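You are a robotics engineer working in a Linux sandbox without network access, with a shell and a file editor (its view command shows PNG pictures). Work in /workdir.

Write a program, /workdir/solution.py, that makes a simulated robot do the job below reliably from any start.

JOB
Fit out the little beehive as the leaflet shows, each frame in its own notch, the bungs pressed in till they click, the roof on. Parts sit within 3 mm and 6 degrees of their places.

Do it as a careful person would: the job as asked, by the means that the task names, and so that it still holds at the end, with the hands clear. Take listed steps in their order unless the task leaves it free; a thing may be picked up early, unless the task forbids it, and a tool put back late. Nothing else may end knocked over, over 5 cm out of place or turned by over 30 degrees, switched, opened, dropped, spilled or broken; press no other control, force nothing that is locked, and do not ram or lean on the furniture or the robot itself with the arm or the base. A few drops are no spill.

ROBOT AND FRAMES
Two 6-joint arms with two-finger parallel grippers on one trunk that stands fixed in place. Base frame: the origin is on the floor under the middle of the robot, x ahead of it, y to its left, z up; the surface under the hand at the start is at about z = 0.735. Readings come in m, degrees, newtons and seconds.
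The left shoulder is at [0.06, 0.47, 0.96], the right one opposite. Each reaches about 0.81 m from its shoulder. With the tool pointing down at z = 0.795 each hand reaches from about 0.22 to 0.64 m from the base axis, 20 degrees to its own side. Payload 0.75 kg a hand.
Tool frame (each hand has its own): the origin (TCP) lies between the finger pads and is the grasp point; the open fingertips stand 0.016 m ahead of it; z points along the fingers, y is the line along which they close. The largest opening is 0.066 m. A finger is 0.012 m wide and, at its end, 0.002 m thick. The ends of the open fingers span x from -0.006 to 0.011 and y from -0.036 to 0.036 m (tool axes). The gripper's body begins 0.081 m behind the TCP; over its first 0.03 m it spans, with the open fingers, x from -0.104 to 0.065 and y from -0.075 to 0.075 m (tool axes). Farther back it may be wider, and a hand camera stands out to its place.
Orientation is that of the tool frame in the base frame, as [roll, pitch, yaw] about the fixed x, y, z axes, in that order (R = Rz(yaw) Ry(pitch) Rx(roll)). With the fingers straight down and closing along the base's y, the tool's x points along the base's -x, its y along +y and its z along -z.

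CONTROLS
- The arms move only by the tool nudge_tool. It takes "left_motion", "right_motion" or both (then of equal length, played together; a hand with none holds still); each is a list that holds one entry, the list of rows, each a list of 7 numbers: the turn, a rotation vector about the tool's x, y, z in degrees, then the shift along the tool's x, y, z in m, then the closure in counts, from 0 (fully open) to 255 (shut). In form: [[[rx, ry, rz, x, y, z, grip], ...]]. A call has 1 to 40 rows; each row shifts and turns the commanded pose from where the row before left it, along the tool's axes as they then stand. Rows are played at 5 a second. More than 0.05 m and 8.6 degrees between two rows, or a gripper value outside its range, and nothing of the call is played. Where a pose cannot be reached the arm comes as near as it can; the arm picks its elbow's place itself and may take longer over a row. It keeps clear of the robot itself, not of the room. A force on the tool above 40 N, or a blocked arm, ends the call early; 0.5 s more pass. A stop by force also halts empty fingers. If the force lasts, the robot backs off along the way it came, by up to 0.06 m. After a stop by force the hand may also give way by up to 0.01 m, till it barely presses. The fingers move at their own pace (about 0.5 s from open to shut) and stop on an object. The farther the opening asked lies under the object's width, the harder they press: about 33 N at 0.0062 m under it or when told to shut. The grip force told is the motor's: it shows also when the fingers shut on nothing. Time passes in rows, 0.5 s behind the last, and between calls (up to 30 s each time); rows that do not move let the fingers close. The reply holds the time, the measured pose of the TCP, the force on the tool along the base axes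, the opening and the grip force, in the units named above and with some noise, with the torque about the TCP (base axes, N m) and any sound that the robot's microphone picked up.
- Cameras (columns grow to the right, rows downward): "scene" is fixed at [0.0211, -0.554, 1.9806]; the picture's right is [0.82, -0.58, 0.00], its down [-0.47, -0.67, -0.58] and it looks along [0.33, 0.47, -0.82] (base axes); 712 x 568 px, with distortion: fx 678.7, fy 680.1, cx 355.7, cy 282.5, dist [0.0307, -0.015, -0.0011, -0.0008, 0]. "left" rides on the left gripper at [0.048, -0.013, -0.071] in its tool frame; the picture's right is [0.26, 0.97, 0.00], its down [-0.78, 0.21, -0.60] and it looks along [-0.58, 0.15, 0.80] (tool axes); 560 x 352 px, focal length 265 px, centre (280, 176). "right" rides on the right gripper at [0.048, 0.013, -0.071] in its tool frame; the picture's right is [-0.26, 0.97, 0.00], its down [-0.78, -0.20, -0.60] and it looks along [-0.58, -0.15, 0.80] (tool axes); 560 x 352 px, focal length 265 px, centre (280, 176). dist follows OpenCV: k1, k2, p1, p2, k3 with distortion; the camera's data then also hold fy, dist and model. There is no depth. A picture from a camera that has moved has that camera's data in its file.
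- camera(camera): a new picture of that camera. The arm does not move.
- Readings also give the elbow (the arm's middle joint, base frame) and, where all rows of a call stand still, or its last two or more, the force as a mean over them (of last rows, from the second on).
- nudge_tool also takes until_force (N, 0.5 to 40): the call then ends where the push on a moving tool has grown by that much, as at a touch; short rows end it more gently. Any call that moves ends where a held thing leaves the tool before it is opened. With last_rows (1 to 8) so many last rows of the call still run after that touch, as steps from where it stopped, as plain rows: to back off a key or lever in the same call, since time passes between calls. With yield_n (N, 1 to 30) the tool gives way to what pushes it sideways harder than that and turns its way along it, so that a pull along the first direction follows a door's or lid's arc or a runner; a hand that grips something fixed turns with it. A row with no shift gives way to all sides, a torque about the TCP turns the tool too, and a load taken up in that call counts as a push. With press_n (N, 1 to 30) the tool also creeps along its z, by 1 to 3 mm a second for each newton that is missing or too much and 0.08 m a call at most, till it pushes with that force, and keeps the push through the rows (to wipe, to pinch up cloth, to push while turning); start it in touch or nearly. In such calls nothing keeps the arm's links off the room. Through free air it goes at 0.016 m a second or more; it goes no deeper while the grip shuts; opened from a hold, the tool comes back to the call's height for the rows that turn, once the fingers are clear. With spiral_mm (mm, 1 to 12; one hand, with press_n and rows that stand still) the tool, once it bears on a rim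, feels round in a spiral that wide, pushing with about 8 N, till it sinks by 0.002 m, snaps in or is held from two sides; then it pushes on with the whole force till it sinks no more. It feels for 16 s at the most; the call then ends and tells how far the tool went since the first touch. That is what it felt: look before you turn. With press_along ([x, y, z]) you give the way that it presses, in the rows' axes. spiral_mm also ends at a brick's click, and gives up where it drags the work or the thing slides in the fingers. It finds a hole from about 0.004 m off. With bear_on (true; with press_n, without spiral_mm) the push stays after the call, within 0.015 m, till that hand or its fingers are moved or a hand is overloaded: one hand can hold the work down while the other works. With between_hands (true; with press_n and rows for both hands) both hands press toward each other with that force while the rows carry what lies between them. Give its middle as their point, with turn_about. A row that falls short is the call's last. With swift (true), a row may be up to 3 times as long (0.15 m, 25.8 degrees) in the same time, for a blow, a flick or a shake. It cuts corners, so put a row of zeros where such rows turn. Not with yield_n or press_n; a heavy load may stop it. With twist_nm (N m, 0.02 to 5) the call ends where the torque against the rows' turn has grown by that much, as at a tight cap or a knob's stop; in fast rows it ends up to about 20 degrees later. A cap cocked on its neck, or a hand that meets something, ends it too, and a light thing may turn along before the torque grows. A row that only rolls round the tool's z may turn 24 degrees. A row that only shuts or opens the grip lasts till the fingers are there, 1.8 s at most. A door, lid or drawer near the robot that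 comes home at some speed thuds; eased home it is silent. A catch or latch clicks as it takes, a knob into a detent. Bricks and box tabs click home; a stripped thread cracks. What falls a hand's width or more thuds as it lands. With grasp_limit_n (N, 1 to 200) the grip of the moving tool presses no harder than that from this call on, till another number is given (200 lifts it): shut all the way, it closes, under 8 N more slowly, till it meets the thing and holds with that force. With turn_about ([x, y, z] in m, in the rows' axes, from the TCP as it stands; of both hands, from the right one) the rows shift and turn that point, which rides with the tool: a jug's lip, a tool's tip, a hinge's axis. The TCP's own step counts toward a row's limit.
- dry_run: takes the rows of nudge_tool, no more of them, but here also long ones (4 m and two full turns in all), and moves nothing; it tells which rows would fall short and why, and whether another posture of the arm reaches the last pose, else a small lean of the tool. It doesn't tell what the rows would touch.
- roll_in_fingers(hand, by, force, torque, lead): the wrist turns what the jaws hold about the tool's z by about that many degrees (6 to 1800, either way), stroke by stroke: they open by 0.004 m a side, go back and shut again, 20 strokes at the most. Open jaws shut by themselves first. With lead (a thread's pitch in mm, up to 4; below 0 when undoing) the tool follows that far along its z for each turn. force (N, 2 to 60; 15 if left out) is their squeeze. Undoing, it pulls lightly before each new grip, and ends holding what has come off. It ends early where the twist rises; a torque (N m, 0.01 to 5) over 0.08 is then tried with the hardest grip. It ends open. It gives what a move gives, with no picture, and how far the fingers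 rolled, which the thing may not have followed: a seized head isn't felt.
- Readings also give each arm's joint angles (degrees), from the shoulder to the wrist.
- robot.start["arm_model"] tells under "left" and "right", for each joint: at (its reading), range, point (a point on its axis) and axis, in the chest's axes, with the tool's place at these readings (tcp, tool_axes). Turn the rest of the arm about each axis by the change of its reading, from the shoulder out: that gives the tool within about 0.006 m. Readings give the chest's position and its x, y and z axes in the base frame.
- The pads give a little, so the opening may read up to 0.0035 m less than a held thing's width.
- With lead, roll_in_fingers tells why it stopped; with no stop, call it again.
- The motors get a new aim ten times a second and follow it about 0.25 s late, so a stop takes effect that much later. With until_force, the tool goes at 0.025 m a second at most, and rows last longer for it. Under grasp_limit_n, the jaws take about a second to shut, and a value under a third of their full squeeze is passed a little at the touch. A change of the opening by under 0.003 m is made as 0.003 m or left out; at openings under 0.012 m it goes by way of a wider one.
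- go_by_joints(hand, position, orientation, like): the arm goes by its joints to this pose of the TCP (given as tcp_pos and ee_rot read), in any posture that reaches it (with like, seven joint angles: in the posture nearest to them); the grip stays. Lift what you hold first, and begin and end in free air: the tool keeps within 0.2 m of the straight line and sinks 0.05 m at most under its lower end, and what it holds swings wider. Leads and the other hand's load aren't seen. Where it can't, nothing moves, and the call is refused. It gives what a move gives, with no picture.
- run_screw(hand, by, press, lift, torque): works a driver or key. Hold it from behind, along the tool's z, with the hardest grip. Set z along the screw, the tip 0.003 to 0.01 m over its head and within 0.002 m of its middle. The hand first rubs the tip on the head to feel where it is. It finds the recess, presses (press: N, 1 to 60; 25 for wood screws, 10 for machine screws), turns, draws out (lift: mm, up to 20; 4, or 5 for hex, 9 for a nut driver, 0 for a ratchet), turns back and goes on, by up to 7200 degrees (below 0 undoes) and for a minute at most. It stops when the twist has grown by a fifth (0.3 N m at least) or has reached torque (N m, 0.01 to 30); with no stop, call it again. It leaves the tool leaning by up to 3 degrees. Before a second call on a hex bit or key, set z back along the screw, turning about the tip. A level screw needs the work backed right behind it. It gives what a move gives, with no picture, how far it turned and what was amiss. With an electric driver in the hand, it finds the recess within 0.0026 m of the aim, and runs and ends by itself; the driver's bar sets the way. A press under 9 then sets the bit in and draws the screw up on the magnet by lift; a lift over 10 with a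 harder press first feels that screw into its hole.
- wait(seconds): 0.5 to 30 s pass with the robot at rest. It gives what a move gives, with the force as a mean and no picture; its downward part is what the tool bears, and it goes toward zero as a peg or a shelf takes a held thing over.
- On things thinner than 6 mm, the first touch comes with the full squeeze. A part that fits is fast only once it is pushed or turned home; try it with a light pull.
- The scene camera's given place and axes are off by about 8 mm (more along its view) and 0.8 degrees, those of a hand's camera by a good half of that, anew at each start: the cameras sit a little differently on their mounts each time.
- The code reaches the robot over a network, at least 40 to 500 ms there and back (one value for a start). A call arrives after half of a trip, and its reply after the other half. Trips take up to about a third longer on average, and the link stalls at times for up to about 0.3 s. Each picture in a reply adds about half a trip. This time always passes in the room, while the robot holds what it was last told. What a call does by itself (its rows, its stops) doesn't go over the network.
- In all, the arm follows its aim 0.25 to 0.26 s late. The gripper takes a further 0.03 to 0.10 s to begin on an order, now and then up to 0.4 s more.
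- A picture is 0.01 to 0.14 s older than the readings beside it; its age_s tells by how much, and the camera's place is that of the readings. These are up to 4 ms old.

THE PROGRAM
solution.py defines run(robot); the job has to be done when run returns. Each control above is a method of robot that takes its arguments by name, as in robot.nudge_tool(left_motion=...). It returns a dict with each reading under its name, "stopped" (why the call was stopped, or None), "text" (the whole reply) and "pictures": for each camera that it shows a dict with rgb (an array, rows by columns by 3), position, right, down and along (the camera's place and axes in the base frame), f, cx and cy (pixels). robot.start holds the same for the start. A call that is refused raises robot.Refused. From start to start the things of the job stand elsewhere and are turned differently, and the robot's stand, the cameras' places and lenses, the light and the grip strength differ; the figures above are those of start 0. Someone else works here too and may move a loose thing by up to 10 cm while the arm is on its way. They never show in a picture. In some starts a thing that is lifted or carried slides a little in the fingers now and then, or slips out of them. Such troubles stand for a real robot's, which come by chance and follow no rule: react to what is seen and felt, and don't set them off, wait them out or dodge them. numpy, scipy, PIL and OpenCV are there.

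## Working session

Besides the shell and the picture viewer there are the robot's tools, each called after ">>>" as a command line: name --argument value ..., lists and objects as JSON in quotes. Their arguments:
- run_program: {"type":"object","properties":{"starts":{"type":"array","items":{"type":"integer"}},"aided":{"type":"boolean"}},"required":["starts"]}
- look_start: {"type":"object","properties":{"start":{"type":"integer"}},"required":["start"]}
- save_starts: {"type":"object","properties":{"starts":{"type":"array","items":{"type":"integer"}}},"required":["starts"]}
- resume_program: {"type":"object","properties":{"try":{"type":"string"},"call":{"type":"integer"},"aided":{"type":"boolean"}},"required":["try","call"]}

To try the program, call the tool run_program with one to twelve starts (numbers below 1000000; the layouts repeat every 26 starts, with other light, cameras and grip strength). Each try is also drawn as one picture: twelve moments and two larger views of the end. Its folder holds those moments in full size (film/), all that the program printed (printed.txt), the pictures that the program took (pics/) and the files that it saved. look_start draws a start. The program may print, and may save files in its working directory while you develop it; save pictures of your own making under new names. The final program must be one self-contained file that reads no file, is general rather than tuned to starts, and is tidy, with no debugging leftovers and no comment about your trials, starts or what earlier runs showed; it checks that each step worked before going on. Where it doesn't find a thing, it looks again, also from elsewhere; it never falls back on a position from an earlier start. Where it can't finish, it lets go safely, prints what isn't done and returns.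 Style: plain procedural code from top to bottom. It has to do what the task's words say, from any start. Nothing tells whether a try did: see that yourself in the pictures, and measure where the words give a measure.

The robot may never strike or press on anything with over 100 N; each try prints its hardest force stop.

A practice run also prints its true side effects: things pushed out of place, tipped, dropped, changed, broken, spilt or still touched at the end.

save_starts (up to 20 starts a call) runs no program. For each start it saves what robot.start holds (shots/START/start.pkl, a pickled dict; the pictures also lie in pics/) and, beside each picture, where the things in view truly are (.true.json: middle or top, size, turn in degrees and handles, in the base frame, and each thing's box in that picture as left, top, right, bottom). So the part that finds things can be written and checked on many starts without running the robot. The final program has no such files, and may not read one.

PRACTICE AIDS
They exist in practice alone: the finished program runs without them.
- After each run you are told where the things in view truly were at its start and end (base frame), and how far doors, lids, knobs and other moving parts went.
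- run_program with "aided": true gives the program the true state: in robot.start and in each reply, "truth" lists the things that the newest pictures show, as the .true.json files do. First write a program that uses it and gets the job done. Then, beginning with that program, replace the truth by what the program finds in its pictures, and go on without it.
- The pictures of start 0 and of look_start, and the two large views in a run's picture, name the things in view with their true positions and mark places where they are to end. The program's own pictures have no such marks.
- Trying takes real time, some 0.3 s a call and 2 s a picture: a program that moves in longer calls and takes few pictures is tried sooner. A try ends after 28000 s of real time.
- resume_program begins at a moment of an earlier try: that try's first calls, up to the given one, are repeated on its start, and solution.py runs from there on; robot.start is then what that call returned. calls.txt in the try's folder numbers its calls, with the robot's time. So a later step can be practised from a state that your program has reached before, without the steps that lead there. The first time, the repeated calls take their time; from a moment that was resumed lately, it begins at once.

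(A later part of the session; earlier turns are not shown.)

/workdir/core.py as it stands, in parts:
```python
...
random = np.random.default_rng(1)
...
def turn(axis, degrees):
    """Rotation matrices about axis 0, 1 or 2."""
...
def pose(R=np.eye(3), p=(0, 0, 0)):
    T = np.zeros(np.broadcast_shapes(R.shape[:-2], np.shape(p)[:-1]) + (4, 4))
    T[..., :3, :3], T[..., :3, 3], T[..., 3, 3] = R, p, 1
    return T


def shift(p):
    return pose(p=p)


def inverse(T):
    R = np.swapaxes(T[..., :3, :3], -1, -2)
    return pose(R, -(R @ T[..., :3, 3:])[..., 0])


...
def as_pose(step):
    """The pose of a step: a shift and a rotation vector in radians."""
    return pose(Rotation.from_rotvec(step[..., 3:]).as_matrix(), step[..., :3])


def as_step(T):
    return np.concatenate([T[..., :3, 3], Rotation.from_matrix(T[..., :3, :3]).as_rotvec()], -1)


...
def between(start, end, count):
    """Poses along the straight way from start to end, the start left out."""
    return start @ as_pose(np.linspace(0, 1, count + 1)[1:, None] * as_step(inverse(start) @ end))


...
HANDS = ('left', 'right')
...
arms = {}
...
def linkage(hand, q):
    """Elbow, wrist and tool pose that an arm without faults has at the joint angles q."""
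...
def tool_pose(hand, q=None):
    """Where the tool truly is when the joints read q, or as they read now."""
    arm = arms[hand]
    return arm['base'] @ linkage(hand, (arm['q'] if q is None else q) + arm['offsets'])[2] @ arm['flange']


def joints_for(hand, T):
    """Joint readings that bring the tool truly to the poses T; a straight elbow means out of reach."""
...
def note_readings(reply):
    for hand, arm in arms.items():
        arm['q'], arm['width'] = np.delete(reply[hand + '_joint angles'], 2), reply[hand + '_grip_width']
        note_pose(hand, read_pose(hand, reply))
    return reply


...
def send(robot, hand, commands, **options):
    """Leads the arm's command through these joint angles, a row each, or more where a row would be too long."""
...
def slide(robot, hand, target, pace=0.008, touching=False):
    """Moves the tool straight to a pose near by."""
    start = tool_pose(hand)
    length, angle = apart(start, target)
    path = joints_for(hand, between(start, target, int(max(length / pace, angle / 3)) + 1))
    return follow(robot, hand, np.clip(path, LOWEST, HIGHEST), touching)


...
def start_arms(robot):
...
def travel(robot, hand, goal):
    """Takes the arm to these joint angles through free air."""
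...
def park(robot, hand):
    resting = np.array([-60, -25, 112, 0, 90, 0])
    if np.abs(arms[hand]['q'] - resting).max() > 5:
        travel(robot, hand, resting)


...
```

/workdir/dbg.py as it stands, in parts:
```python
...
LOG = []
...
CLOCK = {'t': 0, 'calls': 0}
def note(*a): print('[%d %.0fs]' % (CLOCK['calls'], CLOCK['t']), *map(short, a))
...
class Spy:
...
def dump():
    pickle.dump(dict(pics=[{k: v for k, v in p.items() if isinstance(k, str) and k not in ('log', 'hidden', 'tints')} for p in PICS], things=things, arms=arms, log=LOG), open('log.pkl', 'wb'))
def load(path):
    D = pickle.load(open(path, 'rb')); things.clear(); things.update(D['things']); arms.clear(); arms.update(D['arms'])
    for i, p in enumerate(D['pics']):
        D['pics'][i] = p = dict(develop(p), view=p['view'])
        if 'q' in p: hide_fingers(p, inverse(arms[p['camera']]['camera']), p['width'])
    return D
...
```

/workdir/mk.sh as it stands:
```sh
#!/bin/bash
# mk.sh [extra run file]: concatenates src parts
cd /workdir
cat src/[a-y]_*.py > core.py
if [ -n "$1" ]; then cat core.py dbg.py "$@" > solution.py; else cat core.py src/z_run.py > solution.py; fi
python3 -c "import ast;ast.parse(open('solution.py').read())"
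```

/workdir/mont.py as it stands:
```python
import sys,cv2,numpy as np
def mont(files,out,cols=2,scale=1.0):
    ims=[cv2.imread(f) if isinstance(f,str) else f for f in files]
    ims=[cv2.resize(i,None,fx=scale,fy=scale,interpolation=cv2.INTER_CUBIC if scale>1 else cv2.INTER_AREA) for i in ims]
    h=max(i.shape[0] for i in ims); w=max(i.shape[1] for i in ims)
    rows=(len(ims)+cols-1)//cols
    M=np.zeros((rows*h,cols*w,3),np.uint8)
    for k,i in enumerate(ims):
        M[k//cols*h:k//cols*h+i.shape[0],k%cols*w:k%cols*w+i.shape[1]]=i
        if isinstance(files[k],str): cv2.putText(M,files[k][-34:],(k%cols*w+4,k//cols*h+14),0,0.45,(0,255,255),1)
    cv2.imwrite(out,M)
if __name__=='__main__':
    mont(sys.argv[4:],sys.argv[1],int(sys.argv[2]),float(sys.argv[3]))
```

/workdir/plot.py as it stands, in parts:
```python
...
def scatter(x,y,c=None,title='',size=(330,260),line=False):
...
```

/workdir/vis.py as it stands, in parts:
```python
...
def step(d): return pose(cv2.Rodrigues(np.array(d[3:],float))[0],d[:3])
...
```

```bash
cd /workdir; cat > x2.py <<'E'
DOWN = np.diag([-1., 1, -1])
def run(robot):
    robot = Spy(robot)
    try:
        start_arms(robot); h = 'right'; a = arms[h]
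        park(robot, 'left')
        T = pose(turn(1, -45) @ DOWN @ turn(2, 180), [0.55, -0.06, 0.96]); q0 = joints_for(h, T)
        travel(robot, h, q0)
        c0 = a['command'].copy(); u = np.array([1, 2.5, 1.5, 1, 1, 1])
        def go(tag, ds):
            send(robot, h, [c0 + d * u for d in ds]); r = CLOCK['last']
            LOG.append((tag, a['command'].copy(), a['q'].copy(), np.array(r[h + '_joint angles']), r[h + '_tcp_pos'], r[h + '_wrist_force'], r['t']))
        for d in np.r_[np.arange(0, 1, 0.025), np.arange(1, -0.6, -0.025)]: go('fine', [d])
        for d in np.r_[np.arange(-0.6, 1.8, 0.2), np.arange(1.8, -1.0, -0.2)]: go('coarse', [d])
        for k in range(14):
            d = random.uniform(-0.5, 0.5); s = random.choice([-1, 1])
            go('dither', [d + s * x * (-1) ** i for i, x in enumerate(np.linspace(1, 0, 11)) for _ in range(2)])
        for k in range(14):
            d = random.uniform(-0.5, 0.5)
            go('back', [d - 1.2]); go('ramp', list(d - 1.2 * np.linspace(1, 0, 12) ** 2))
        for k in range(4): r = robot.wait(seconds=3); note_readings(r); LOG.append(('wait', a['command'].copy(), a['q'].copy(), np.array(r[h + '_joint angles']), r[h + '_tcp_pos'], r[h + '_wrist_force'], r['t']))
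    finally:
        dump()
E
./mk.sh x2.py; cat plot.py
```

```text
import cv2,numpy as np
def scatter(x,y,c=None,title='',size=(330,260),line=False):
    W,H=size; im=np.full((H,W,3),255,np.uint8); x=np.asarray(x,float); y=np.asarray(y,float)
    x0,x1,y0,y1=x.min(),x.max()+1e-9,y.min(),y.max()+1e-9
    X=lambda v:int(35+(v-x0)/(x1-x0)*(W-45)); Y=lambda v:int(H-20-(v-y0)/(y1-y0)*(H-40))
    if x0<0<x1: cv2.line(im,(X(0),0),(X(0),H),(200,200,200))
    if y0<0<y1: cv2.line(im,(0,Y(0)),(W,Y(0)),(200,200,200))
    cols=[(255,0,0),(0,0,255),(0,160,0),(0,160,255),(160,0,160),(100,100,100)]
    for i in range(len(x)):
        cv2.circle(im,(X(x[i]),Y(y[i])),2,cols[int(c[i])%6] if c is not None else cols[0],-1)
        if line and i: cv2.line(im,(X(x[i-1]),Y(y[i-1])),(X(x[i]),Y(y[i])),(150,150,150))
    for t,p in ((title,(60,12)),(f'{y1:.2f}',(0,24)),(f'{y0:.2f}',(0,H-22)),(f'{x0:.2f}',(30,H-4)),(f'{x1:.2f}',(W-45,H-4))): cv2.putText(im,t,p,0,0.4,(0,0,0))
    return im
```

>>> run_program --starts '[6]'

```text
start 6: the program ran to its end; ended at 347 s after 179 calls; force stops 0; side effects: none; picture: runs/014_start6/film.png
truly, at the start (base frame, m): mating hive box middle [0.526, 0.015, 0.802], turned -90.0 degrees; honey frame middle [0.633, 0.358, 0.785], turned -90.0 degrees; foundation frame middle [0.633, 0.202, 0.785], turned -90.0 degrees; brood frame middle [0.633, 0.41, 0.785], turned -90.0 degrees; foundation frame middle [0.633, 0.254, 0.785], turned -90.0 degrees; honey frame middle [0.633, 0.306, 0.785], turned -90.0 degrees; queen excluder middle [0.455, -0.17, 0.787], turned -90.0 degrees; frame feeder middle [0.316, -0.418, 0.777], turned -28.0 degrees; landing board middle [0.457, -0.417, 0.754], turned -85.0 degrees; entrance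 block middle [0.35, -0.158, 0.745], turned 159.0 degrees; crown board middle [0.415, 0.335, 0.756], turned -26.0 degrees; hive roof middle [0.666, -0.373, 0.772], turned -88.0 degrees; feed hole bung middle [0.461, -0.209, 0.755], turned -62.0 degrees; feed hole bung middle [0.452, -0.306, 0.755], turned 127.0 degrees
truly, at the end (base frame, m): mating hive box middle [0.526, 0.015, 0.802], turned -90.0 degrees; honey frame middle [0.633, 0.358, 0.785], turned -90.0 degrees; foundation frame middle [0.633, 0.202, 0.785], turned -90.0 degrees; brood frame middle [0.633, 0.41, 0.785], turned -90.0 degrees; foundation frame middle [0.633, 0.254, 0.785], turned -90.0 degrees; honey frame middle [0.633, 0.306, 0.785], turned -90.0 degrees; queen excluder middle [0.455, -0.17, 0.787], turned -90.0 degrees; frame feeder middle [0.316, -0.418, 0.777], turned -28.0 degrees; landing board middle [0.457, -0.417, 0.754], turned -85.0 degrees; entrance block middle [0.35, -0.158, 0.745], turned 159.0 degrees; crown board middle [0.415, 0.335, 0.756], turned -26.0 degrees; hive roof middle [0.666, -0.373, 0.772], turned -88.0 degrees; feed hole bung middle [0.461, -0.209, 0.755], turned -62.0 degrees; feed hole bung middle [0.452, -0.306, 0.755], turned 127.0 degrees; hive parts board middle [0.545, 0.015, 0.745], turned -90.0 degrees; beehive leaflet middle [0.82, 0.015, 0.868], turned -90.0 degrees
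```

```bash
cd /workdir; cat > t19.py <<'E'
import pickle,numpy as np
from plot import scatter
from mont import mont
L=pickle.load(open('runs/014_start6/log.pkl','rb'))['log']
C=np.array([l[1] for l in L]); Q=np.array([l[2] for l in L]); tag=np.array([l[0] for l in L])
ims=[]
for j in range(6):
    m=tag=='fine'; ims.append(scatter(C[m,j]-C[0,j],Q[m,j]-C[0,j],np.arange(m.sum())>40,f'fine q vs c {j}',size=(500,300),line=True))
for j in range(6):
    col=np.array([['fine','coarse','dither','back','ramp','wait'].index(t) for t in tag])
    ims.append(scatter(np.arange(len(L)),Q[:,j]-C[:,j],col,f'q-c {j}',size=(500,300),line=True))
mont(ims,'v/a.png',3,1)
print([l[3] for l in L[:3]])
E
python3 t19.py
```

```text
[array([  49.7,   41.2,    0. ,   58.2,  -40.9,   55.5, -113.9]), array([  49.7,   41.2,    0. ,   58.2,  -41. ,   55.5, -113.9]), array([  49.7,   41.3,    0. ,   58.2,  -40.5,   55.5, -114.8])]
```

View /workdir/v/a.png

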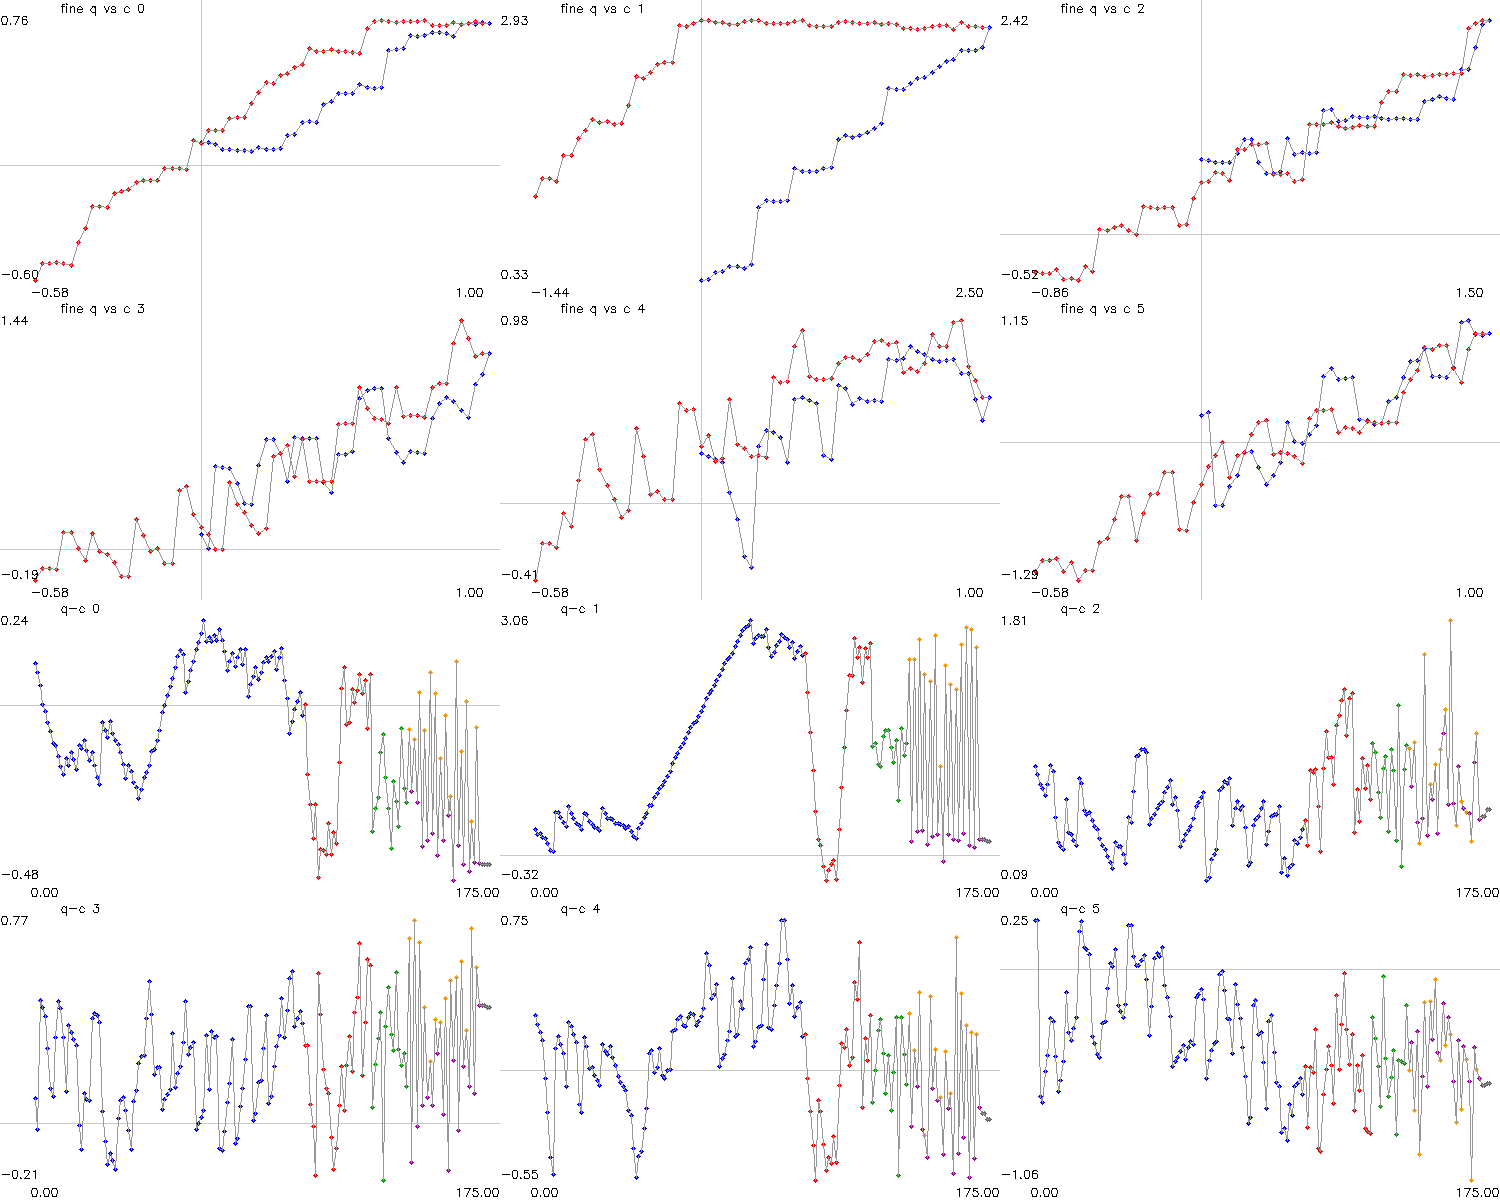

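```bash
cd /workdir; cat > t19.py <<'E'
from core import *
import pickle
from plot import scatter
from mont import mont
np.set_printoptions(precision=2,suppress=True,linewidth=200)
L=pickle.load(open('runs/014_start6/log.pkl','rb'))['log']
C=np.array([l[1] for l in L]); Q=np.array([l[2] for l in L]); tag=np.array([l[0] for l in L])
TC=linkage('right',C)[2]; TQ=linkage('right',Q)[2]
for i in range(1,104):
    print(i,(Q[i]-Q[i-1]),(TQ[i,:3,3]-TQ[i-1,:3,3])*1000,Rotation.from_matrix(TQ[i,:3,:3]@TQ[i-1,:3,:3].T).as_rotvec(degrees=True),round(L[i][-1]-L[i-1][-1],2)) if i<45 else 0
print((TC[1,:3,3]-TC[0,:3,3])*1000, (TC[2,:3,3]-TC[1,:3,3])*1000)
E
python3 t19.py
```

```text
1 [ 0.    0.01 -0.01 -0.09 -0.02  0.03] [ 0.2  -0.    0.21] [-0.02 -0.08  0.01] 1.2
2 [-0.01  0.07 -0.03  0.51 -0.01 -0.87] [-0.8  0.6 -1.5] [-0.31  0.41  0.53] 1.2
3 [-0.03  0.02  0.01 -0.   -0.02 -0.  ] [ 0.19 -0.19 -0.19] [-0.01  0.01 -0.01] 1.2
4 [ 0.    0.05 -0.01 -0.01 -0.16  0.18] [ 0.16  0.55 -0.31] [ 0.2  -0.04 -0.02] 1.1
5 [-0.   -0.    0.11 -0.1  -0.15  0.11] [ 0.12  0.03 -0.38] [ 0.03 -0.06  0.03] 1.2
6 [ 0.   -0.02  0.16 -0.13 -0.2   0.21] [ 0.09  0.08 -0.41] [ 0.09 -0.09 -0.  ] 1.2
7 [-0.01  0.05 -0.   -0.01 -0.06  0.01] [ 0.12  0.11 -0.42] [0.01 0.   0.02] 1.2
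8 [ 0.02  0.56 -0.27  0.25  0.65 -0.15] [-0.73 -1.   -5.49] [-0.6   0.64 -0.33] 1.2
9 [-0.01  0.07 -0.12  0.16  0.09 -0.16] [-0.09  0.17 -0.32] [-0.02  0.12  0.02] 1.2
10 [-0.   -0.    0.01  0.   -0.01  0.08] [0.   0.01 0.  ] [ 0.06 -0.   -0.05] 1.2
11 [ 0.   -0.01  0.02 -0.09 -0.02  0.12] [ 0.13 -0.06  0.12] [ 0.03 -0.07 -0.05] 1.1
12 [ 0.07  0.02  0.37 -0.18 -0.14  0.37] [-0.83 -0.15 -2.21] [-0.06  0.06 -0.08] 1.2
13 [ 0.01  0.32 -0.18  0.28  0.34 -0.17] [-0.58 -0.3  -3.09] [-0.27  0.43 -0.14] 1.3
14 [ 0.06 -0.03  0.02 -0.    0.01 -0.02] [-0.49  0.44  0.19] [-0.01 -0.    0.07] 1.2
15 [ 0.    0.   -0.    0.   -0.02  0.09] [-0.01  0.1  -0.  ] [ 0.07 -0.01 -0.05] 1.2
16 [-0.   -0.    0.01  0.   -0.01  0.08] [0.   0.01 0.  ] [ 0.06 -0.   -0.05] 1.2
17 [ 0.09  0.03  0.48 -0.28 -0.28  0.46] [-0.91  0.06 -2.79] [-0.07  0.   -0.01] 1.1
18 [ 0.02  0.01  0.   -0.06 -0.02  0.07] [0.01 0.11 0.01] [ 0.01 -0.05 -0.01] 1.2
19 [ 0.05  0.28 -0.14  0.24  0.4  -0.11] [-0.95 -0.32 -2.92] [-0.29  0.43 -0.18] 1.2
20 [-0.    0.04  0.01  0.   -0.02  0.01] [ 0.    0.   -0.48] [-0.01  0.02 -0.  ] 1.2
21 [-0.   -0.02  0.05  0.02 -0.08  0.  ] [-0.06  0.15 -0.1 ] [0.05 0.01 0.04] 1.2
22 [ 0.05  0.02 -0.02  0.33  0.03 -0.39] [-0.97  0.7  -0.73] [-0.08  0.27  0.24] 1.1
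23 [-0.01  0.03  0.    0.05 -0.02 -0.01] [-0.    0.   -0.38] [ 0.01  0.05 -0.  ] 1.2
24 [-0.01  0.04  0.02  0.02  0.   -0.03] [-0.03 -0.11 -0.6 ] [-0.06  0.05  0.01] 1.2
25 [ 0.01  0.04 -0.02 -0.   -0.    0.01] [ 0.01  0.11 -0.31] [-0.01  0.01  0.  ] 1.2
26 [ 0.2   0.35 -0.01 -0.31  0.23  0.2 ] [-1.13  0.46 -3.4 ] [-0.47  0.07 -0.03] 1.2
27 [ 0.   -0.    0.01 -0.09 -0.01  0.04] [ 0.13 -0.08  0.12] [-0.03 -0.06  0.  ] 1.1
28 [ 0.01 -0.   -0.01 -0.07  0.01  0.19] [ 0.08 -0.02  0.18] [ 0.09 -0.06 -0.13] 1.2
29 [ 0.07  0.06 -0.    0.07  0.06  0.15] [-0.7   0.44 -0.81] [ 0.06  0.11 -0.09] 1.2
30 [-0.01  0.05 -0.   -0.   -0.03  0.01] [ 0.09 -0.01 -0.48] [-0.01  0.02  0.  ] 1.2
31 [ 0.01  0.02  0.2  -0.01 -0.01  0.11] [-0.49 -0.5  -1.49] [-0.09  0.13 -0.07] 1.3
32 [ 0.02  0.05  0.01  0.22 -0.03 -0.26] [-0.56  0.41 -1.02] [-0.07  0.2   0.18] 1.2
33 [ 0.    0.05  0.04  0.09 -0.01 -0.  ] [-0.29  0.01 -0.98] [-0.01  0.12 -0.01] 1.2
34 [-0.01  0.05 -0.02  0.04  0.   -0.01] [-0.01  0.   -0.52] [-0.01  0.05 -0.01] 1.2
35 [-0.01  0.02 -0.02 -0.02  0.01  0.09] [ 0.17 -0.13 -0.1 ] [ 0.03 -0.01 -0.08] 1.2
36 [ 0.06  0.08  0.34 -0.05 -0.08  0.43] [-1.09 -0.32 -2.98] [-0.02  0.19 -0.2 ] 1.1
37 [ 0.01  0.    0.01 -0.05 -0.    0.02] [ 0.01  0.   -0.  ] [-0.02 -0.03  0.  ] 1.2
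38 [-0.01 -0.    0.24  0.21 -0.14 -0.13] [-0.79 -0.09 -1.82] [-0.05  0.26  0.13] 1.2
39 [ 0.01  0.03  0.26  0.07 -0.12 -0.02] [-0.74 -0.24 -2.1 ] [-0.12  0.2   0.08] 1.2
40 [-0.01  0.2   0.05  0.13  0.13  0.02] [-0.56 -0.57 -2.8 ] [-0.18  0.3  -0.13] 1.2
41 [0. 0. 0. 0. 0. 0.] [0. 0. 0.] [0. 0. 0.] 1.1
42 [ 0.01  0.01 -0.04 -0.02  0.09  0.  ] [-0.03 -0.14  0.1 ] [-0.05  0.   -0.04] 1.2
43 [-0.01 -0.   -0.05  0.11  0.07 -0.15] [-0.09 -0.05  0.1 ] [-0.04  0.08  0.03] 1.2
44 [-0.    0.04 -0.52  0.12  0.25 -0.31] [0.77 0.78 2.51] [ 0.06 -0.11  0.05] 1.2
[-0.32  0.08 -1.02] [-0.33  0.08 -1.02]
```

```bash
cd /workdir; cat > x2.py <<'E'
DOWN = np.diag([-1., 1, -1])
def run(robot):
    robot = Spy(robot)
    try:
        start_arms(robot); h = 'right'; a = arms[h]
        park(robot, 'left')
        T = pose(turn(1, -45) @ DOWN @ turn(2, 180), [0.55, -0.06, 0.96]); q0 = joints_for(h, T)
        travel(robot, h, q0)
        note_readings(robot.go_by_joints(hand=h, position=T[:3, 3].tolist(), orientation=Rotation.from_matrix(T[:3, :3]).as_euler('xyz', degrees=True).tolist(), like=np.insert(q0, 2, 0).tolist()))
        S = dict(T=T)
        def go(tag, step):
            r = note_readings(robot.nudge_tool(right_motion=[[np.r_[np.degrees(step[3:]), step[:3], 0].tolist()]])); S['T'] = S['T'] @ as_pose(step)
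            LOG.append((tag, S['T'], a['q'].copy(), r[h + '_wrist_force'], r[h + '_torque']))
        R = T[:3, :3].T
        go('pre', np.r_[R @ [0, 0, -0.03], 0, 0, 0])
        for k in range(45): go('down', np.r_[R @ [0, 0, -0.0003], 0, 0, 0])
        for k in range(45): go('side', np.r_[R @ [0, 0.0003, 0], 0, 0, 0])
        for k in range(45): go('roll', np.r_[0, 0, 0, 0, 0, np.radians(0.07)])
        for k in range(45): go('pitch', np.r_[0, 0, 0, 0, np.radians(0.07), 0])
        note(CLOCK['last']['text'])
    finally:
        dump()
E
./mk.sh x2.py
```

```text
(no output)
```

>>> run_program --starts '[6]'

```text
start 6: the program ran to its end; ended at 231 s after 185 calls; force stops 0; side effects: none; picture: runs/015_start6/film.png
truly, at the start (base frame, m): mating hive box middle [0.526, 0.015, 0.802], turned -90.0 degrees; honey frame middle [0.633, 0.358, 0.785], turned -90.0 degrees; foundation frame middle [0.633, 0.202, 0.785], turned -90.0 degrees; brood frame middle [0.633, 0.41, 0.785], turned -90.0 degrees; foundation frame middle [0.633, 0.254, 0.785], turned -90.0 degrees; honey frame middle [0.633, 0.306, 0.785], turned -90.0 degrees; queen excluder middle [0.455, -0.17, 0.787], turned -90.0 degrees; frame feeder middle [0.316, -0.418, 0.777], turned -28.0 degrees; landing board middle [0.457, -0.417, 0.754], turned -85.0 degrees; entrance block middle [0.35, -0.158, 0.745], turned 159.0 degrees; crown board middle [0.415, 0.335, 0.756], turned -26.0 degrees; hive roof middle [0.666, -0.373, 0.772], turned -88.0 degrees; feed hole bung middle [0.461, -0.209, 0.755], turned -62.0 degrees; feed hole bung middle [0.452, -0.306, 0.755], turned 127.0 degrees
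truly, at the end (base frame, m): mating hive box middle [0.526, 0.015, 0.802], turned -90.0 degrees; honey frame middle [0.633, 0.358, 0.785], turned -90.0 degrees; foundation frame middle [0.633, 0.202, 0.785], turned -90.0 degrees; brood frame middle [0.633, 0.41, 0.785], turned -90.0 degrees; foundation frame middle [0.633, 0.254, 0.785], turned -90.0 degrees; honey frame middle [0.633, 0.306, 0.785], turned -90.0 degrees; queen excluder middle [0.455, -0.17, 0.787], turned -90.0 degrees; frame feeder middle [0.316, -0.418, 0.777], turned -28.0 degrees; landing board middle [0.457, -0.417, 0.754], turned -85.0 degrees; entrance block middle [0.35, -0.158, 0.745], turned 159.0 degrees; crown board middle [0.415, 0.335, 0.756], turned -26.0 degrees; hive roof middle [0.666, -0.373, 0.772], turned -88.0 degrees; feed hole bung middle [0.461, -0.209, 0.755], turned -62.0 degrees; feed hole bung middle [0.452, -0.306, 0.755], turned 127.0 degrees; hive parts board middle [0.545, 0.015, 0.745], turned -90.0 degrees; beehive leaflet middle [0.82, 0.015, 0.868], turned -90.0 degrees
[185 231s] t: 230.9
left_tcp_pos: [0.179, 0.6761, 1.0718]
left_ee_rot: [179.9, 2.3, -119.9]
left_wrist_force: [2.9, 6.2, 2.6]
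left_torque: [0.14, -0.03, -0.06]
left_grip_width: 0.0659
left_grip_force: 0.0
left_joint angles: [-59.9, -24.4, 0.0, 111.8, -0.1, 90.4, 0.1]
left_elbow: [0.025, 0.4101, 1.258]
right_tcp_pos: [0.5499, -0.0491, 0.9044]
right_ee_rot: [-178.0, -46.9, -4.1]
right_wrist_force: [3.0, 4.1, 1.2]
right_torque: [-0.04, 0.05, -0.03]
right_grip_width: 0.0659
right_grip_force: 0.0
right_joint angles: [51.0, 46.3, 0.0, 59.9, -47.5, 51.7, -102.7]
right_elbow: [0.2218, -0.2699, 1.124]
right joints allow a turn about the tool's z of: [270.0, -70.0]
chest position: [0.0001, -0.0, 0.96]
chest axes: [[1.0, 0.0, 0.0], [0.0, 1.0, 0.0], [0.0, 0.0, 1.0]]
```

```bash
cd /workdir; cat > t19.py <<'E'
from core import *
import pickle
from plot import scatter
from mont import mont
np.set_printoptions(precision=2,suppress=True,linewidth=200)
for h in HANDS: arms[h]=dict(base=np.eye(4),offsets=np.zeros(6),flange=np.eye(4))
L=pickle.load(open('runs/015_start6/log.pkl','rb'))['log']
TC=np.array([l[1] for l in L]); C=joints_for('right',TC); Q=np.array([l[2] for l in L]); tag=np.array([l[0] for l in L])
col=np.array([['pre','down','side','roll','pitch'].index(t) for t in tag]); n=np.arange(len(L))
ims=[scatter(n,Q[:,j]-C[:,j],col,f'q-c {j}',size=(500,260),line=True) for j in range(6)]
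TQ=linkage('right',Q)[2]
e=Rotation.from_matrix(TQ[:,:3,:3]).as_euler('xyz',degrees=True); e[:,0]%=360
ims+=[scatter(n,TQ[:,j,3]*1000-TC[:,j,3]*1000,col,f'p err {j}',size=(500,260),line=True) for j in range(3)]
r=as_step(inverse(TC)@TQ)
ims+=[scatter(n,np.degrees(r[:,3+j]),col,f'rot err {j}',size=(500,260),line=True) for j in range(3)]
mont(ims,'v/a.png',3,1)
E
python3 t19.py
```

```text
(no output)
```

View /workdir/v/a.png

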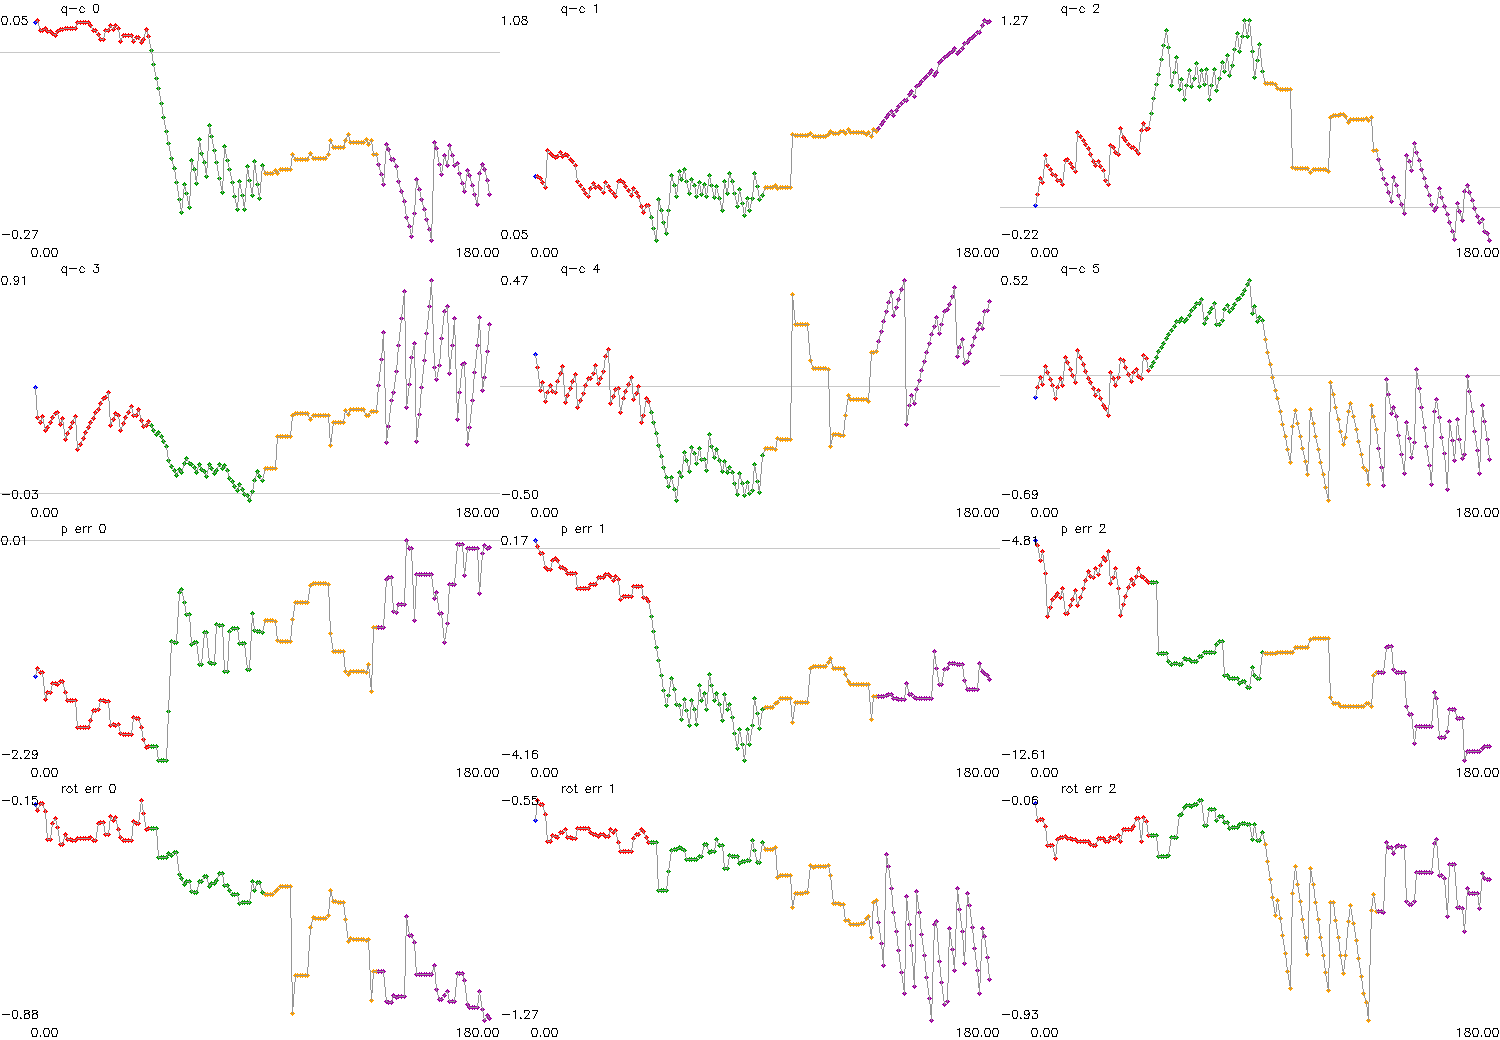

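```bash
cd /workdir; cat >> t19.py <<'E'
ec=Rotation.from_matrix(TC[:,:3,:3]).as_euler('xyz',degrees=True); ec[:,0]%=360
for i in range(1,len(L)):
    d=Q[i]-Q[i-1]
    if tag[i] in('roll','pitch') and abs(d).max()>0.11: print(tag[i],i,ec[i],d,(TQ[i,:3,3]-TQ[i-1,:3,3])*1000,np.degrees(as_step(inverse(TQ[i-1])@TQ[i])[3:]))
for i in range(58,80): print(tag[i],TC[i,:3,3]*1000,Q[i]-Q[i-1],(TQ[i,:3,3]-TQ[i-1,:3,3])*1000)
for i in range(20,36): print(tag[i],TC[i,:3,3]*1000,Q[i]-Q[i-1],(TQ[i,:3,3]-TQ[i-1,:3,3])*1000)
E
python3 t19.py
```

```text
roll 96 [180.42 -45.    -0.59] [-0.   -0.01 -0.02  0.14  0.05  0.02] [-0.2   0.01  0.01] [ 0.01 -0.1   0.13]
roll 102 [180.84 -44.99  -1.19] [ 0.02  0.25 -0.52  0.09  0.64  0.27] [ 0.23 -0.48  0.01] [-0.41 -0.11  0.45]
roll 103 [180.91 -44.99  -1.29] [-0.01 -0.01 -0.01  0.01 -0.13  0.16] [0.17 0.4  0.19] [0.13 0.04 0.17]
roll 109 [181.33 -44.98  -1.88] [ 0.01  0.01 -0.03 -0.03 -0.16  0.42] [0.19 0.65 0.3 ] [0.16 0.09 0.41]
roll 117 [181.89 -44.97  -2.67] [ 0.02  0.02  0.37 -0.13 -0.34  0.72] [-0.51  0.08 -2.08] [ 0.09 -0.03  0.42]
roll 124 [182.38 -44.95  -3.36] [ 0.01  0.02 -0.04 -0.02  0.09  0.21] [-0.03 -0.14  0.  ] [-0.07 -0.    0.21]
roll 125 [182.45 -44.95  -3.46] [-0.01 -0.01  0.02  0.02 -0.02  0.12] [ 0.03 -0.06  0.01] [ 0.01 -0.01  0.13]
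roll 133 [183.01 -44.92  -4.25] [ 0.   -0.02  0.02  0.02  0.21  0.5 ] [-0.28 -0.68 -0.11] [-0.2  -0.08  0.51]
roll 134 [183.08 -44.92  -4.35] [-0.02  0.03 -0.22  0.    0.    0.01] [0.67 0.46 1.1 ] [0.1  0.12 0.13]
pitch 139 [183.16 -45.19  -4.47] [ 0.07  0.    0.02 -0.58  0.    0.69] [0.5  0.02 0.9 ] [-0.1   0.43  0.28]
pitch 142 [183.17 -45.4   -4.49] [ 0.02 -0.04  0.22 -0.08 -0.14  0.14] [-0.36 -0.08 -0.81] [ 0.02 -0.01 -0.03]
pitch 147 [183.19 -45.75  -4.52] [-0.01 -0.01  0.45 -0.61 -0.68  0.39] [ 0.67  0.3  -1.19] [ 0.26  0.39 -0.22]
pitch 150 [183.2  -45.96  -4.53] [ 0.05 -0.04  0.24 -0.05 -0.08  0.19] [-0.76 -0.07 -1.02] [-0.02 -0.06  0.01]
pitch 151 [183.21 -46.03  -4.54] [ 0.06  0.03 -0.   -0.53  0.02  0.51] [ 0.49 -0.01  0.61] [-0.11  0.38  0.12]
pitch 158 [183.24 -46.52  -4.58] [ 0.16 -0.03  0.01 -0.49 -0.01  0.51] [-0.26  0.92  1.2 ] [0.03 0.38 0.12]
pitch 159 [183.24 -46.59  -4.58] [ 0.01 -0.    0.08 -0.17  0.    0.17] [ 0.06 -0.33 -0.22] [-0.08  0.08  0.02]
pitch 160 [183.25 -46.66  -4.59] [-0.01  0.03  0.18 -0.05 -0.11  0.  ] [-0.21 -0.32 -1.38] [-0.03 -0.06 -0.14]
pitch 164 [183.26 -46.94  -4.61] [ 0.04 -0.    0.   -0.4  -0.02  0.48] [0.41 0.1  0.8 ] [-0.03  0.31  0.21]
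pitch 167 [183.28 -47.15  -4.63] [ 0.02 -0.03  0.3  -0.55 -0.34  0.33] [ 0.41 -0.01 -0.32] [ 0.09  0.34 -0.17]
pitch 170 [183.29 -47.36  -4.65] [ 0.    0.01  0.25 -0.11 -0.14  0.13] [-0.32 -0.33 -1.48] [-0.03 -0.04 -0.09]
pitch 171 [183.29 -47.43  -4.65] [ 0.04 -0.01  0.1  -0.46 -0.03  0.54] [ 0.28 -0.18  0.3 ] [-0.08  0.3   0.17]
pitch 177 [183.32 -47.85  -4.69] [ 0.03  0.03  0.07 -0.43 -0.05  0.48] [ 0.42 -0.15  0.11] [-0.06  0.28  0.14]
side [550.  -56.1 916.5] [ 0.    0.02 -0.04  0.01  0.03 -0.01] [0.03 0.03 0.  ]
side [550.  -55.8 916.5] [ 0.06  0.1  -0.23  0.06  0.16 -0.04] [-0.14  0.69  0.2 ]
side [550.  -55.5 916.5] [ 0.01 -0.   -0.01  0.04  0.01 -0.02] [-0.12  0.08 -0.02]
side [550.  -55.2 916.5] [0. 0. 0. 0. 0. 0.] [0. 0. 0.]
side [550.  -54.9 916.5] [ 0.09  0.12 -0.21  0.01  0.15  0.  ] [-0.32  0.8  -0.09]
side [550.  -54.6 916.5] [ 0.01  0.03 -0.05  0.01  0.02 -0.01] [0.02 0.12 0.  ]
side [550.  -54.3 916.5] [0. 0. 0. 0. 0. 0.] [0. 0. 0.]
side [550.  -54.  916.5] [ 0.08  0.12 -0.26  0.05  0.12 -0.03] [-0.22  1.08  0.17]
side [550.  -53.7 916.5] [0. 0. 0. 0. 0. 0.] [0. 0. 0.]
side [550.  -53.4 916.5] [ 0.01  0.1  -0.2   0.01  0.05 -0.16] [0.33 0.43 0.13]
side [550.  -53.1 916.5] [0. 0. 0. 0. 0. 0.] [0. 0. 0.]
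side [550.  -52.8 916.5] [ 0.09  0.15 -0.3   0.07  0.21  0.01] [-0.32  0.97  0.02]
side [550.  -52.5 916.5] [ 0.01  0.01 -0.01 -0.   -0.    0.  ] [-0.01  0.09  0.  ]
side [550.  -52.2 916.5] [0. 0. 0. 0. 0. 0.] [0. 0. 0.]
side [550.  -51.9 916.5] [ 0.    0.11 -0.25  0.03  0.08 -0.14] [0.41 0.44 0.3 ]
side [550.  -51.6 916.5] [-0.   -0.   -0.02  0.05  0.   -0.03] [-0.02  0.09  0.1 ]
side [550.  -51.3 916.5] [0. 0. 0. 0. 0. 0.] [0. 0. 0.]
side [550.  -51.  916.5] [ 0.09  0.2  -0.16  0.03  0.1   0.03] [-0.47  0.8  -1.22]
side [550.  -50.7 916.5] [0. 0. 0. 0. 0. 0.] [0. 0. 0.]
side [550.  -50.4 916.5] [ 0.01  0.15 -0.24 -0.01  0.07 -0.06] [ 0.42  0.41 -0.09]
side [550.  -50.1 916.5] [ 0.    0.02 -0.04  0.01  0.03 -0.01] [0.03 0.03 0.  ]
side [550.  -49.8 916.5] [0. 0. 0. 0. 0. 0.] [0. 0. 0.]
down [550. -60. 924.] [0. 0. 0. 0. 0. 0.] [0. 0. 0.]
down [550.  -60.  923.7] [0. 0. 0. 0. 0. 0.] [0. 0. 0.]
down [550.  -60.  923.4] [-0.    0.06 -0.02 -0.   -0.03  0.01] [ 0.07  0.08 -0.48]
down [550.  -60.  923.1] [-0.01  0.05 -0.03 -0.01 -0.01  0.01] [ 0.11  0.01 -0.31]
down [550.  -60.  922.8] [0. 0. 0. 0. 0. 0.] [0. 0. 0.]
down [550.  -60.  922.5] [-0.01  0.02  0.05 -0.01 -0.11  0.06] [ 0.01  0.14 -0.49]
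down [550.  -60.  922.2] [-0.01  0.01 -0.01 -0.   -0.01 -0.  ] [ 0.09 -0.01  0.  ]
down [550.  -60.  921.9] [0. 0. 0. 0. 0. 0.] [0. 0. 0.]
down [550.  -60.  921.6] [ 0.01  0.06 -0.04 -0.02  0.03  0.02] [-0.    0.07 -0.41]
down [550.  -60.  921.3] [0. 0. 0. 0. 0. 0.] [0. 0. 0.]
down [550. -60. 921.] [ 0.01  0.    0.29 -0.16 -0.27  0.28] [-0.25 -0.05 -1.41]
down [550.  -60.  920.7] [-0.01  0.    0.01  0.   -0.    0.  ] [ 0.01 -0.09 -0.1 ]
down [550.  -60.  920.4] [ 0.01  0.01 -0.01 -0.   -0.    0.  ] [-0.01  0.09  0.  ]
down [550.  -60.  920.1] [-0.    0.09  0.01 -0.03 -0.03  0.08] [ 0.02 -0.07 -0.99]
down [550.  -60.  919.8] [-0.02  0.02  0.2  -0.09 -0.14  0.13] [-0.1  -0.39 -1.28]
down [550.  -60.  919.5] [ 0.01  0.01 -0.03  0.01  0.03  0.04] [-0.01  0.06  0.1 ]
```

```bash
cd /workdir
cat > x2.py <<'E'
DOWN = np.diag([-1., 1, -1])
def creep(robot, hand, move, rows=1):
    start = tool_pose(hand, arms[hand]['command'])
    return send(robot, hand, joints_for(hand, between(start, shift(move) @ start, rows)))
def run(robot):
    robot = Spy(robot)
    try:
        start_arms(robot); h = 'right'; a = arms[h]
        park(robot, 'left')
        for tilt, p, up in ((45, [0.55, -0.06, 0.92], 1), (50, [0.55, 0.0, 0.92], 1), (10, [0.4, -0.35, 0.92], 0)):
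          T = pose(turn(1, -tilt) @ DOWN @ turn(2, 180 * up), p)
          for k in range(8):
            G = shift(random.normal(size=3) * 0.003) @ T
            travel(robot, h, joints_for(h, shift([random.normal() * 0.005, random.normal() * 0.005, 0.05]) @ G))
            slide(robot, h, shift(Z * 0.012) @ G); out = []
            for i in range(9):
                e = G[:3, 3] - tool_pose(h)[:3, 3]; out.append(-e * 1000)
                m = e * [1, 1, 0.4] if i < 7 else np.r_[e[:2] * (k % 2), -0.004]; m[2] = min(m[2], 0)
                creep(robot, h, m, 2)
            out.append((tool_pose(h)[:3, 3] - G[:3, 3]) * 1000)
            print(' '.join('%4.1f %4.1f %4.1f |' % tuple(o) for o in out), np.degrees(as_step(inverse(G) @ tool_pose(h))[3:]).round(1))
    finally:
        dump()
E
./mk.sh x2.py
```

```text
(no output)
```

>>> run_program --starts '[6]'

```text
start 6: the program ran to its end; ended at 426 s after 267 calls; force stops 0; side effects: none; picture: runs/016_start6/film.png
truly, at the start (base frame, m): mating hive box middle [0.526, 0.015, 0.802], turned -90.0 degrees; honey frame middle [0.633, 0.358, 0.785], turned -90.0 degrees; foundation frame middle [0.633, 0.202, 0.785], turned -90.0 degrees; brood frame middle [0.633, 0.41, 0.785], turned -90.0 degrees; foundation frame middle [0.633, 0.254, 0.785], turned -90.0 degrees; honey frame middle [0.633, 0.306, 0.785], turned -90.0 degrees; queen excluder middle [0.455, -0.17, 0.787], turned -90.0 degrees; frame feeder middle [0.316, -0.418, 0.777], turned -28.0 degrees; landing board middle [0.457, -0.417, 0.754], turned -85.0 degrees; entrance block middle [0.35, -0.158, 0.745], turned 159.0 degrees; crown board middle [0.415, 0.335, 0.756], turned -26.0 degrees; hive roof middle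 [0.666, -0.373, 0.772], turned -88.0 degrees; feed hole bung middle [0.461, -0.209, 0.755], turned -62.0 degrees; feed hole bung middle [0.452, -0.306, 0.755], turned 127.0 degrees
truly, at the end (base frame, m): mating hive box middle [0.526, 0.015, 0.802], turned -90.0 degrees; honey frame middle [0.633, 0.358, 0.785], turned -90.0 degrees; foundation frame middle [0.633, 0.202, 0.785], turned -90.0 degrees; brood frame middle [0.633, 0.41, 0.785], turned -90.0 degrees; foundation frame middle [0.633, 0.254, 0.785], turned -90.0 degrees; honey frame middle [0.633, 0.306, 0.785], turned -90.0 degrees; queen excluder middle [0.455, -0.17, 0.787], turned -90.0 degrees; frame feeder middle [0.316, -0.418, 0.777], turned -28.0 degrees; landing board middle [0.457, -0.417, 0.754], turned -85.0 degrees; entrance block middle [0.35, -0.158, 0.745], turned 159.0 degrees; crown board middle [0.415, 0.335, 0.756], turned -26.0 degrees; hive roof middle [0.666, -0.373, 0.772], turned -88.0 degrees; feed hole bung middle [0.461, -0.209, 0.755], turned -62.0 degrees; feed hole bung middle [0.452, -0.306, 0.755], turned 127.0 degrees; hive parts board middle [0.545, 0.015, 0.745], turned -90.0 degrees
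.4 |  0.5 -1.2  4.4 |  0.2 -1.0  3.7 | -0.1 -0.5  2.1 | -0.5 -0.1  0.8 | [1.1 1.3 1.8]
-0.7 -0.6 15.7 | -0.2 -0.1 16.1 |  0.3  0.7 16.3 | -0.4 -0.2  7.9 | -0.9 -1.0  3.2 | -0.5 -0.5  4.3 |  0.4  1.0  8.2 |  0.6  1.5  8.0 | -0.5 -0.3 -0.8 | -0.4  0.0 -2.1 | [1.  1.1 0.9]
-1.6  0.9 16.8 |  0.6 -0.1 15.3 |  0.3 -0.9  9.2 |  0.6 -0.6  9.2 |  0.6 -0.4  7.2 |  0.5 -1.0  5.1 |  0.9 -0.8  5.6 |  0.3 -0.1  5.8 |  0.2  0.0  4.0 | -0.6  1.0  2.6 | [0.6 0.9 1.4]
 1.0 -1.7  6.0 |  1.0 -2.2  2.1 |  0.7 -0.1 -1.4 |  0.5  0.3 -1.5 | -0.2  0.3 -2.3 | -0.2  0.3 -2.4 | -0.8 -0.5 -4.2 | -0.8 -0.5 -4.3 | -0.4  0.1 -5.9 |  0.1  0.6 -7.0 | [-0.6 -0.4 -0.4]
-0.5 -0.1  8.3 | -0.5  0.1  4.2 | -0.5  0.4  1.1 | -0.5  0.4  1.1 | -0.4  0.8  0.7 | -0.0  0.1 -1.7 | -0.0  0.1 -1.7 | -0.0  0.1 -1.7 | -0.0 -0.4 -3.2 |  0.6  0.2 -6.4 | [-0.2 -0.4 -0.3]
 0.6 -0.4 18.6 |  0.2 -0.8 12.0 |  0.0  0.4 12.4 | -0.1  0.1  9.0 |  0.4  0.8  9.5 | -0.8 -0.8  0.5 | -0.7 -0.7  0.5 | -0.5 -0.4  1.5 |  1.0  1.4  7.3 | -0.1 -0.3 -0.4 | [0.9 1.1 1.1]
-1.0 -0.9 11.0 | -0.3 -0.5  5.9 |  0.2 -0.2  3.9 |  0.1 -0.0  2.3 | -0.1  0.1  0.9 | -0.0  0.5 -0.4 | -0.1  0.5 -0.4 | -0.1  0.5 -0.4 | -0.5  0.2 -3.7 | -0.2  0.4 -7.6 | [ 0.1 -0.2  0.1]
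-0.4 -0.9 10.6 | -0.2 -0.7  5.6 |  0.2  0.9  3.2 |  0.2  0.9  2.0 | -1.1  0.4 -0.1 | -0.6 -1.0 -0.3 | -0.8 -1.1 -1.3 | -0.8 -1.1 -2.2 |  0.3 -0.5 -4.9 |  1.6  1.0 -7.7 | [0.2 0.6 0.1]
-1.4 -0.8 10.8 |  0.6 -0.4  5.8 | -0.4 -1.0  3.9 |  0.5 -0.4  1.4 |  0.3  0.4  1.3 |  0.2  0.5  0.4 |  0.0  0.4  0.2 |  0.0  0.4  0.2 | -0.6  0.3 -3.5 | -1.0  0.0 -6.6 | [0.  0.1 0.3]
-1.1  0.6 12.7 | -0.7  0.2  7.0 |  0.7  0.3  4.3 |  0.4 -0.7  2.2 |  0.9 -0.7  0.8 |  0.9 -0.7  0.8 | -1.4  0.0 -0.9 | -1.4  0.1 -0.9 | -0.3  0.6 -4.6 |  0.9  0.5 -6.8 | [-0.   0.2 -0. ]
 1.3 -1.1 10.7 | -0.7 -0.0  5.7 | -0.7  0.1  3.3 | -0.1  0.4  2.3 | -0.3  0.4  1.6 | -0.5  0.3  1.0 | -0.1  0.1  0.3 | -0.3  0.1 -0.9 |  0.1 -0.1 -3.9 |  0.6  0.1 -7.5 | [ 0.1  0.3 -0.1]
-0.6 -0.3 11.1 | -0.2 -0.5  6.3 |  0.6 -0.1  4.1 |  0.6 -0.4  1.9 | -0.6 -0.5  0.7 | -0.7 -0.4  0.2 | -0.4 -0.6 -0.7 | -0.8  0.4 -1.0 |  0.9  1.0 -3.5 | -0.6  0.7 -7.6 | [ 0.1  0.4 -0.2]
 0.2 -2.3 11.3 |  0.3 -1.2  6.4 | -0.1 -0.0  2.9 |  0.1  0.2  1.3 |  0.1  0.2  1.1 |  0.2  0.1  0.6 |  0.0  0.4  0.1 | -0.1 -1.1 -0.9 |  0.4 -0.6 -4.2 |  0.5  0.2 -8.2 | [0.5 0.3 0.4]
-0.7 -0.8 11.2 |  0.1 -0.0  6.0 |  0.5 -0.1  4.0 |  0.4 -0.1  1.2 |  0.4 -0.1  1.2 | -0.6  0.4 -0.3 | -0.5  0.2 -0.4 | -0.5  0.2 -0.4 |  1.2  0.3 -3.5 |  0.5  0.0 -7.6 | [ 0.2  0.2 -0.3]
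```

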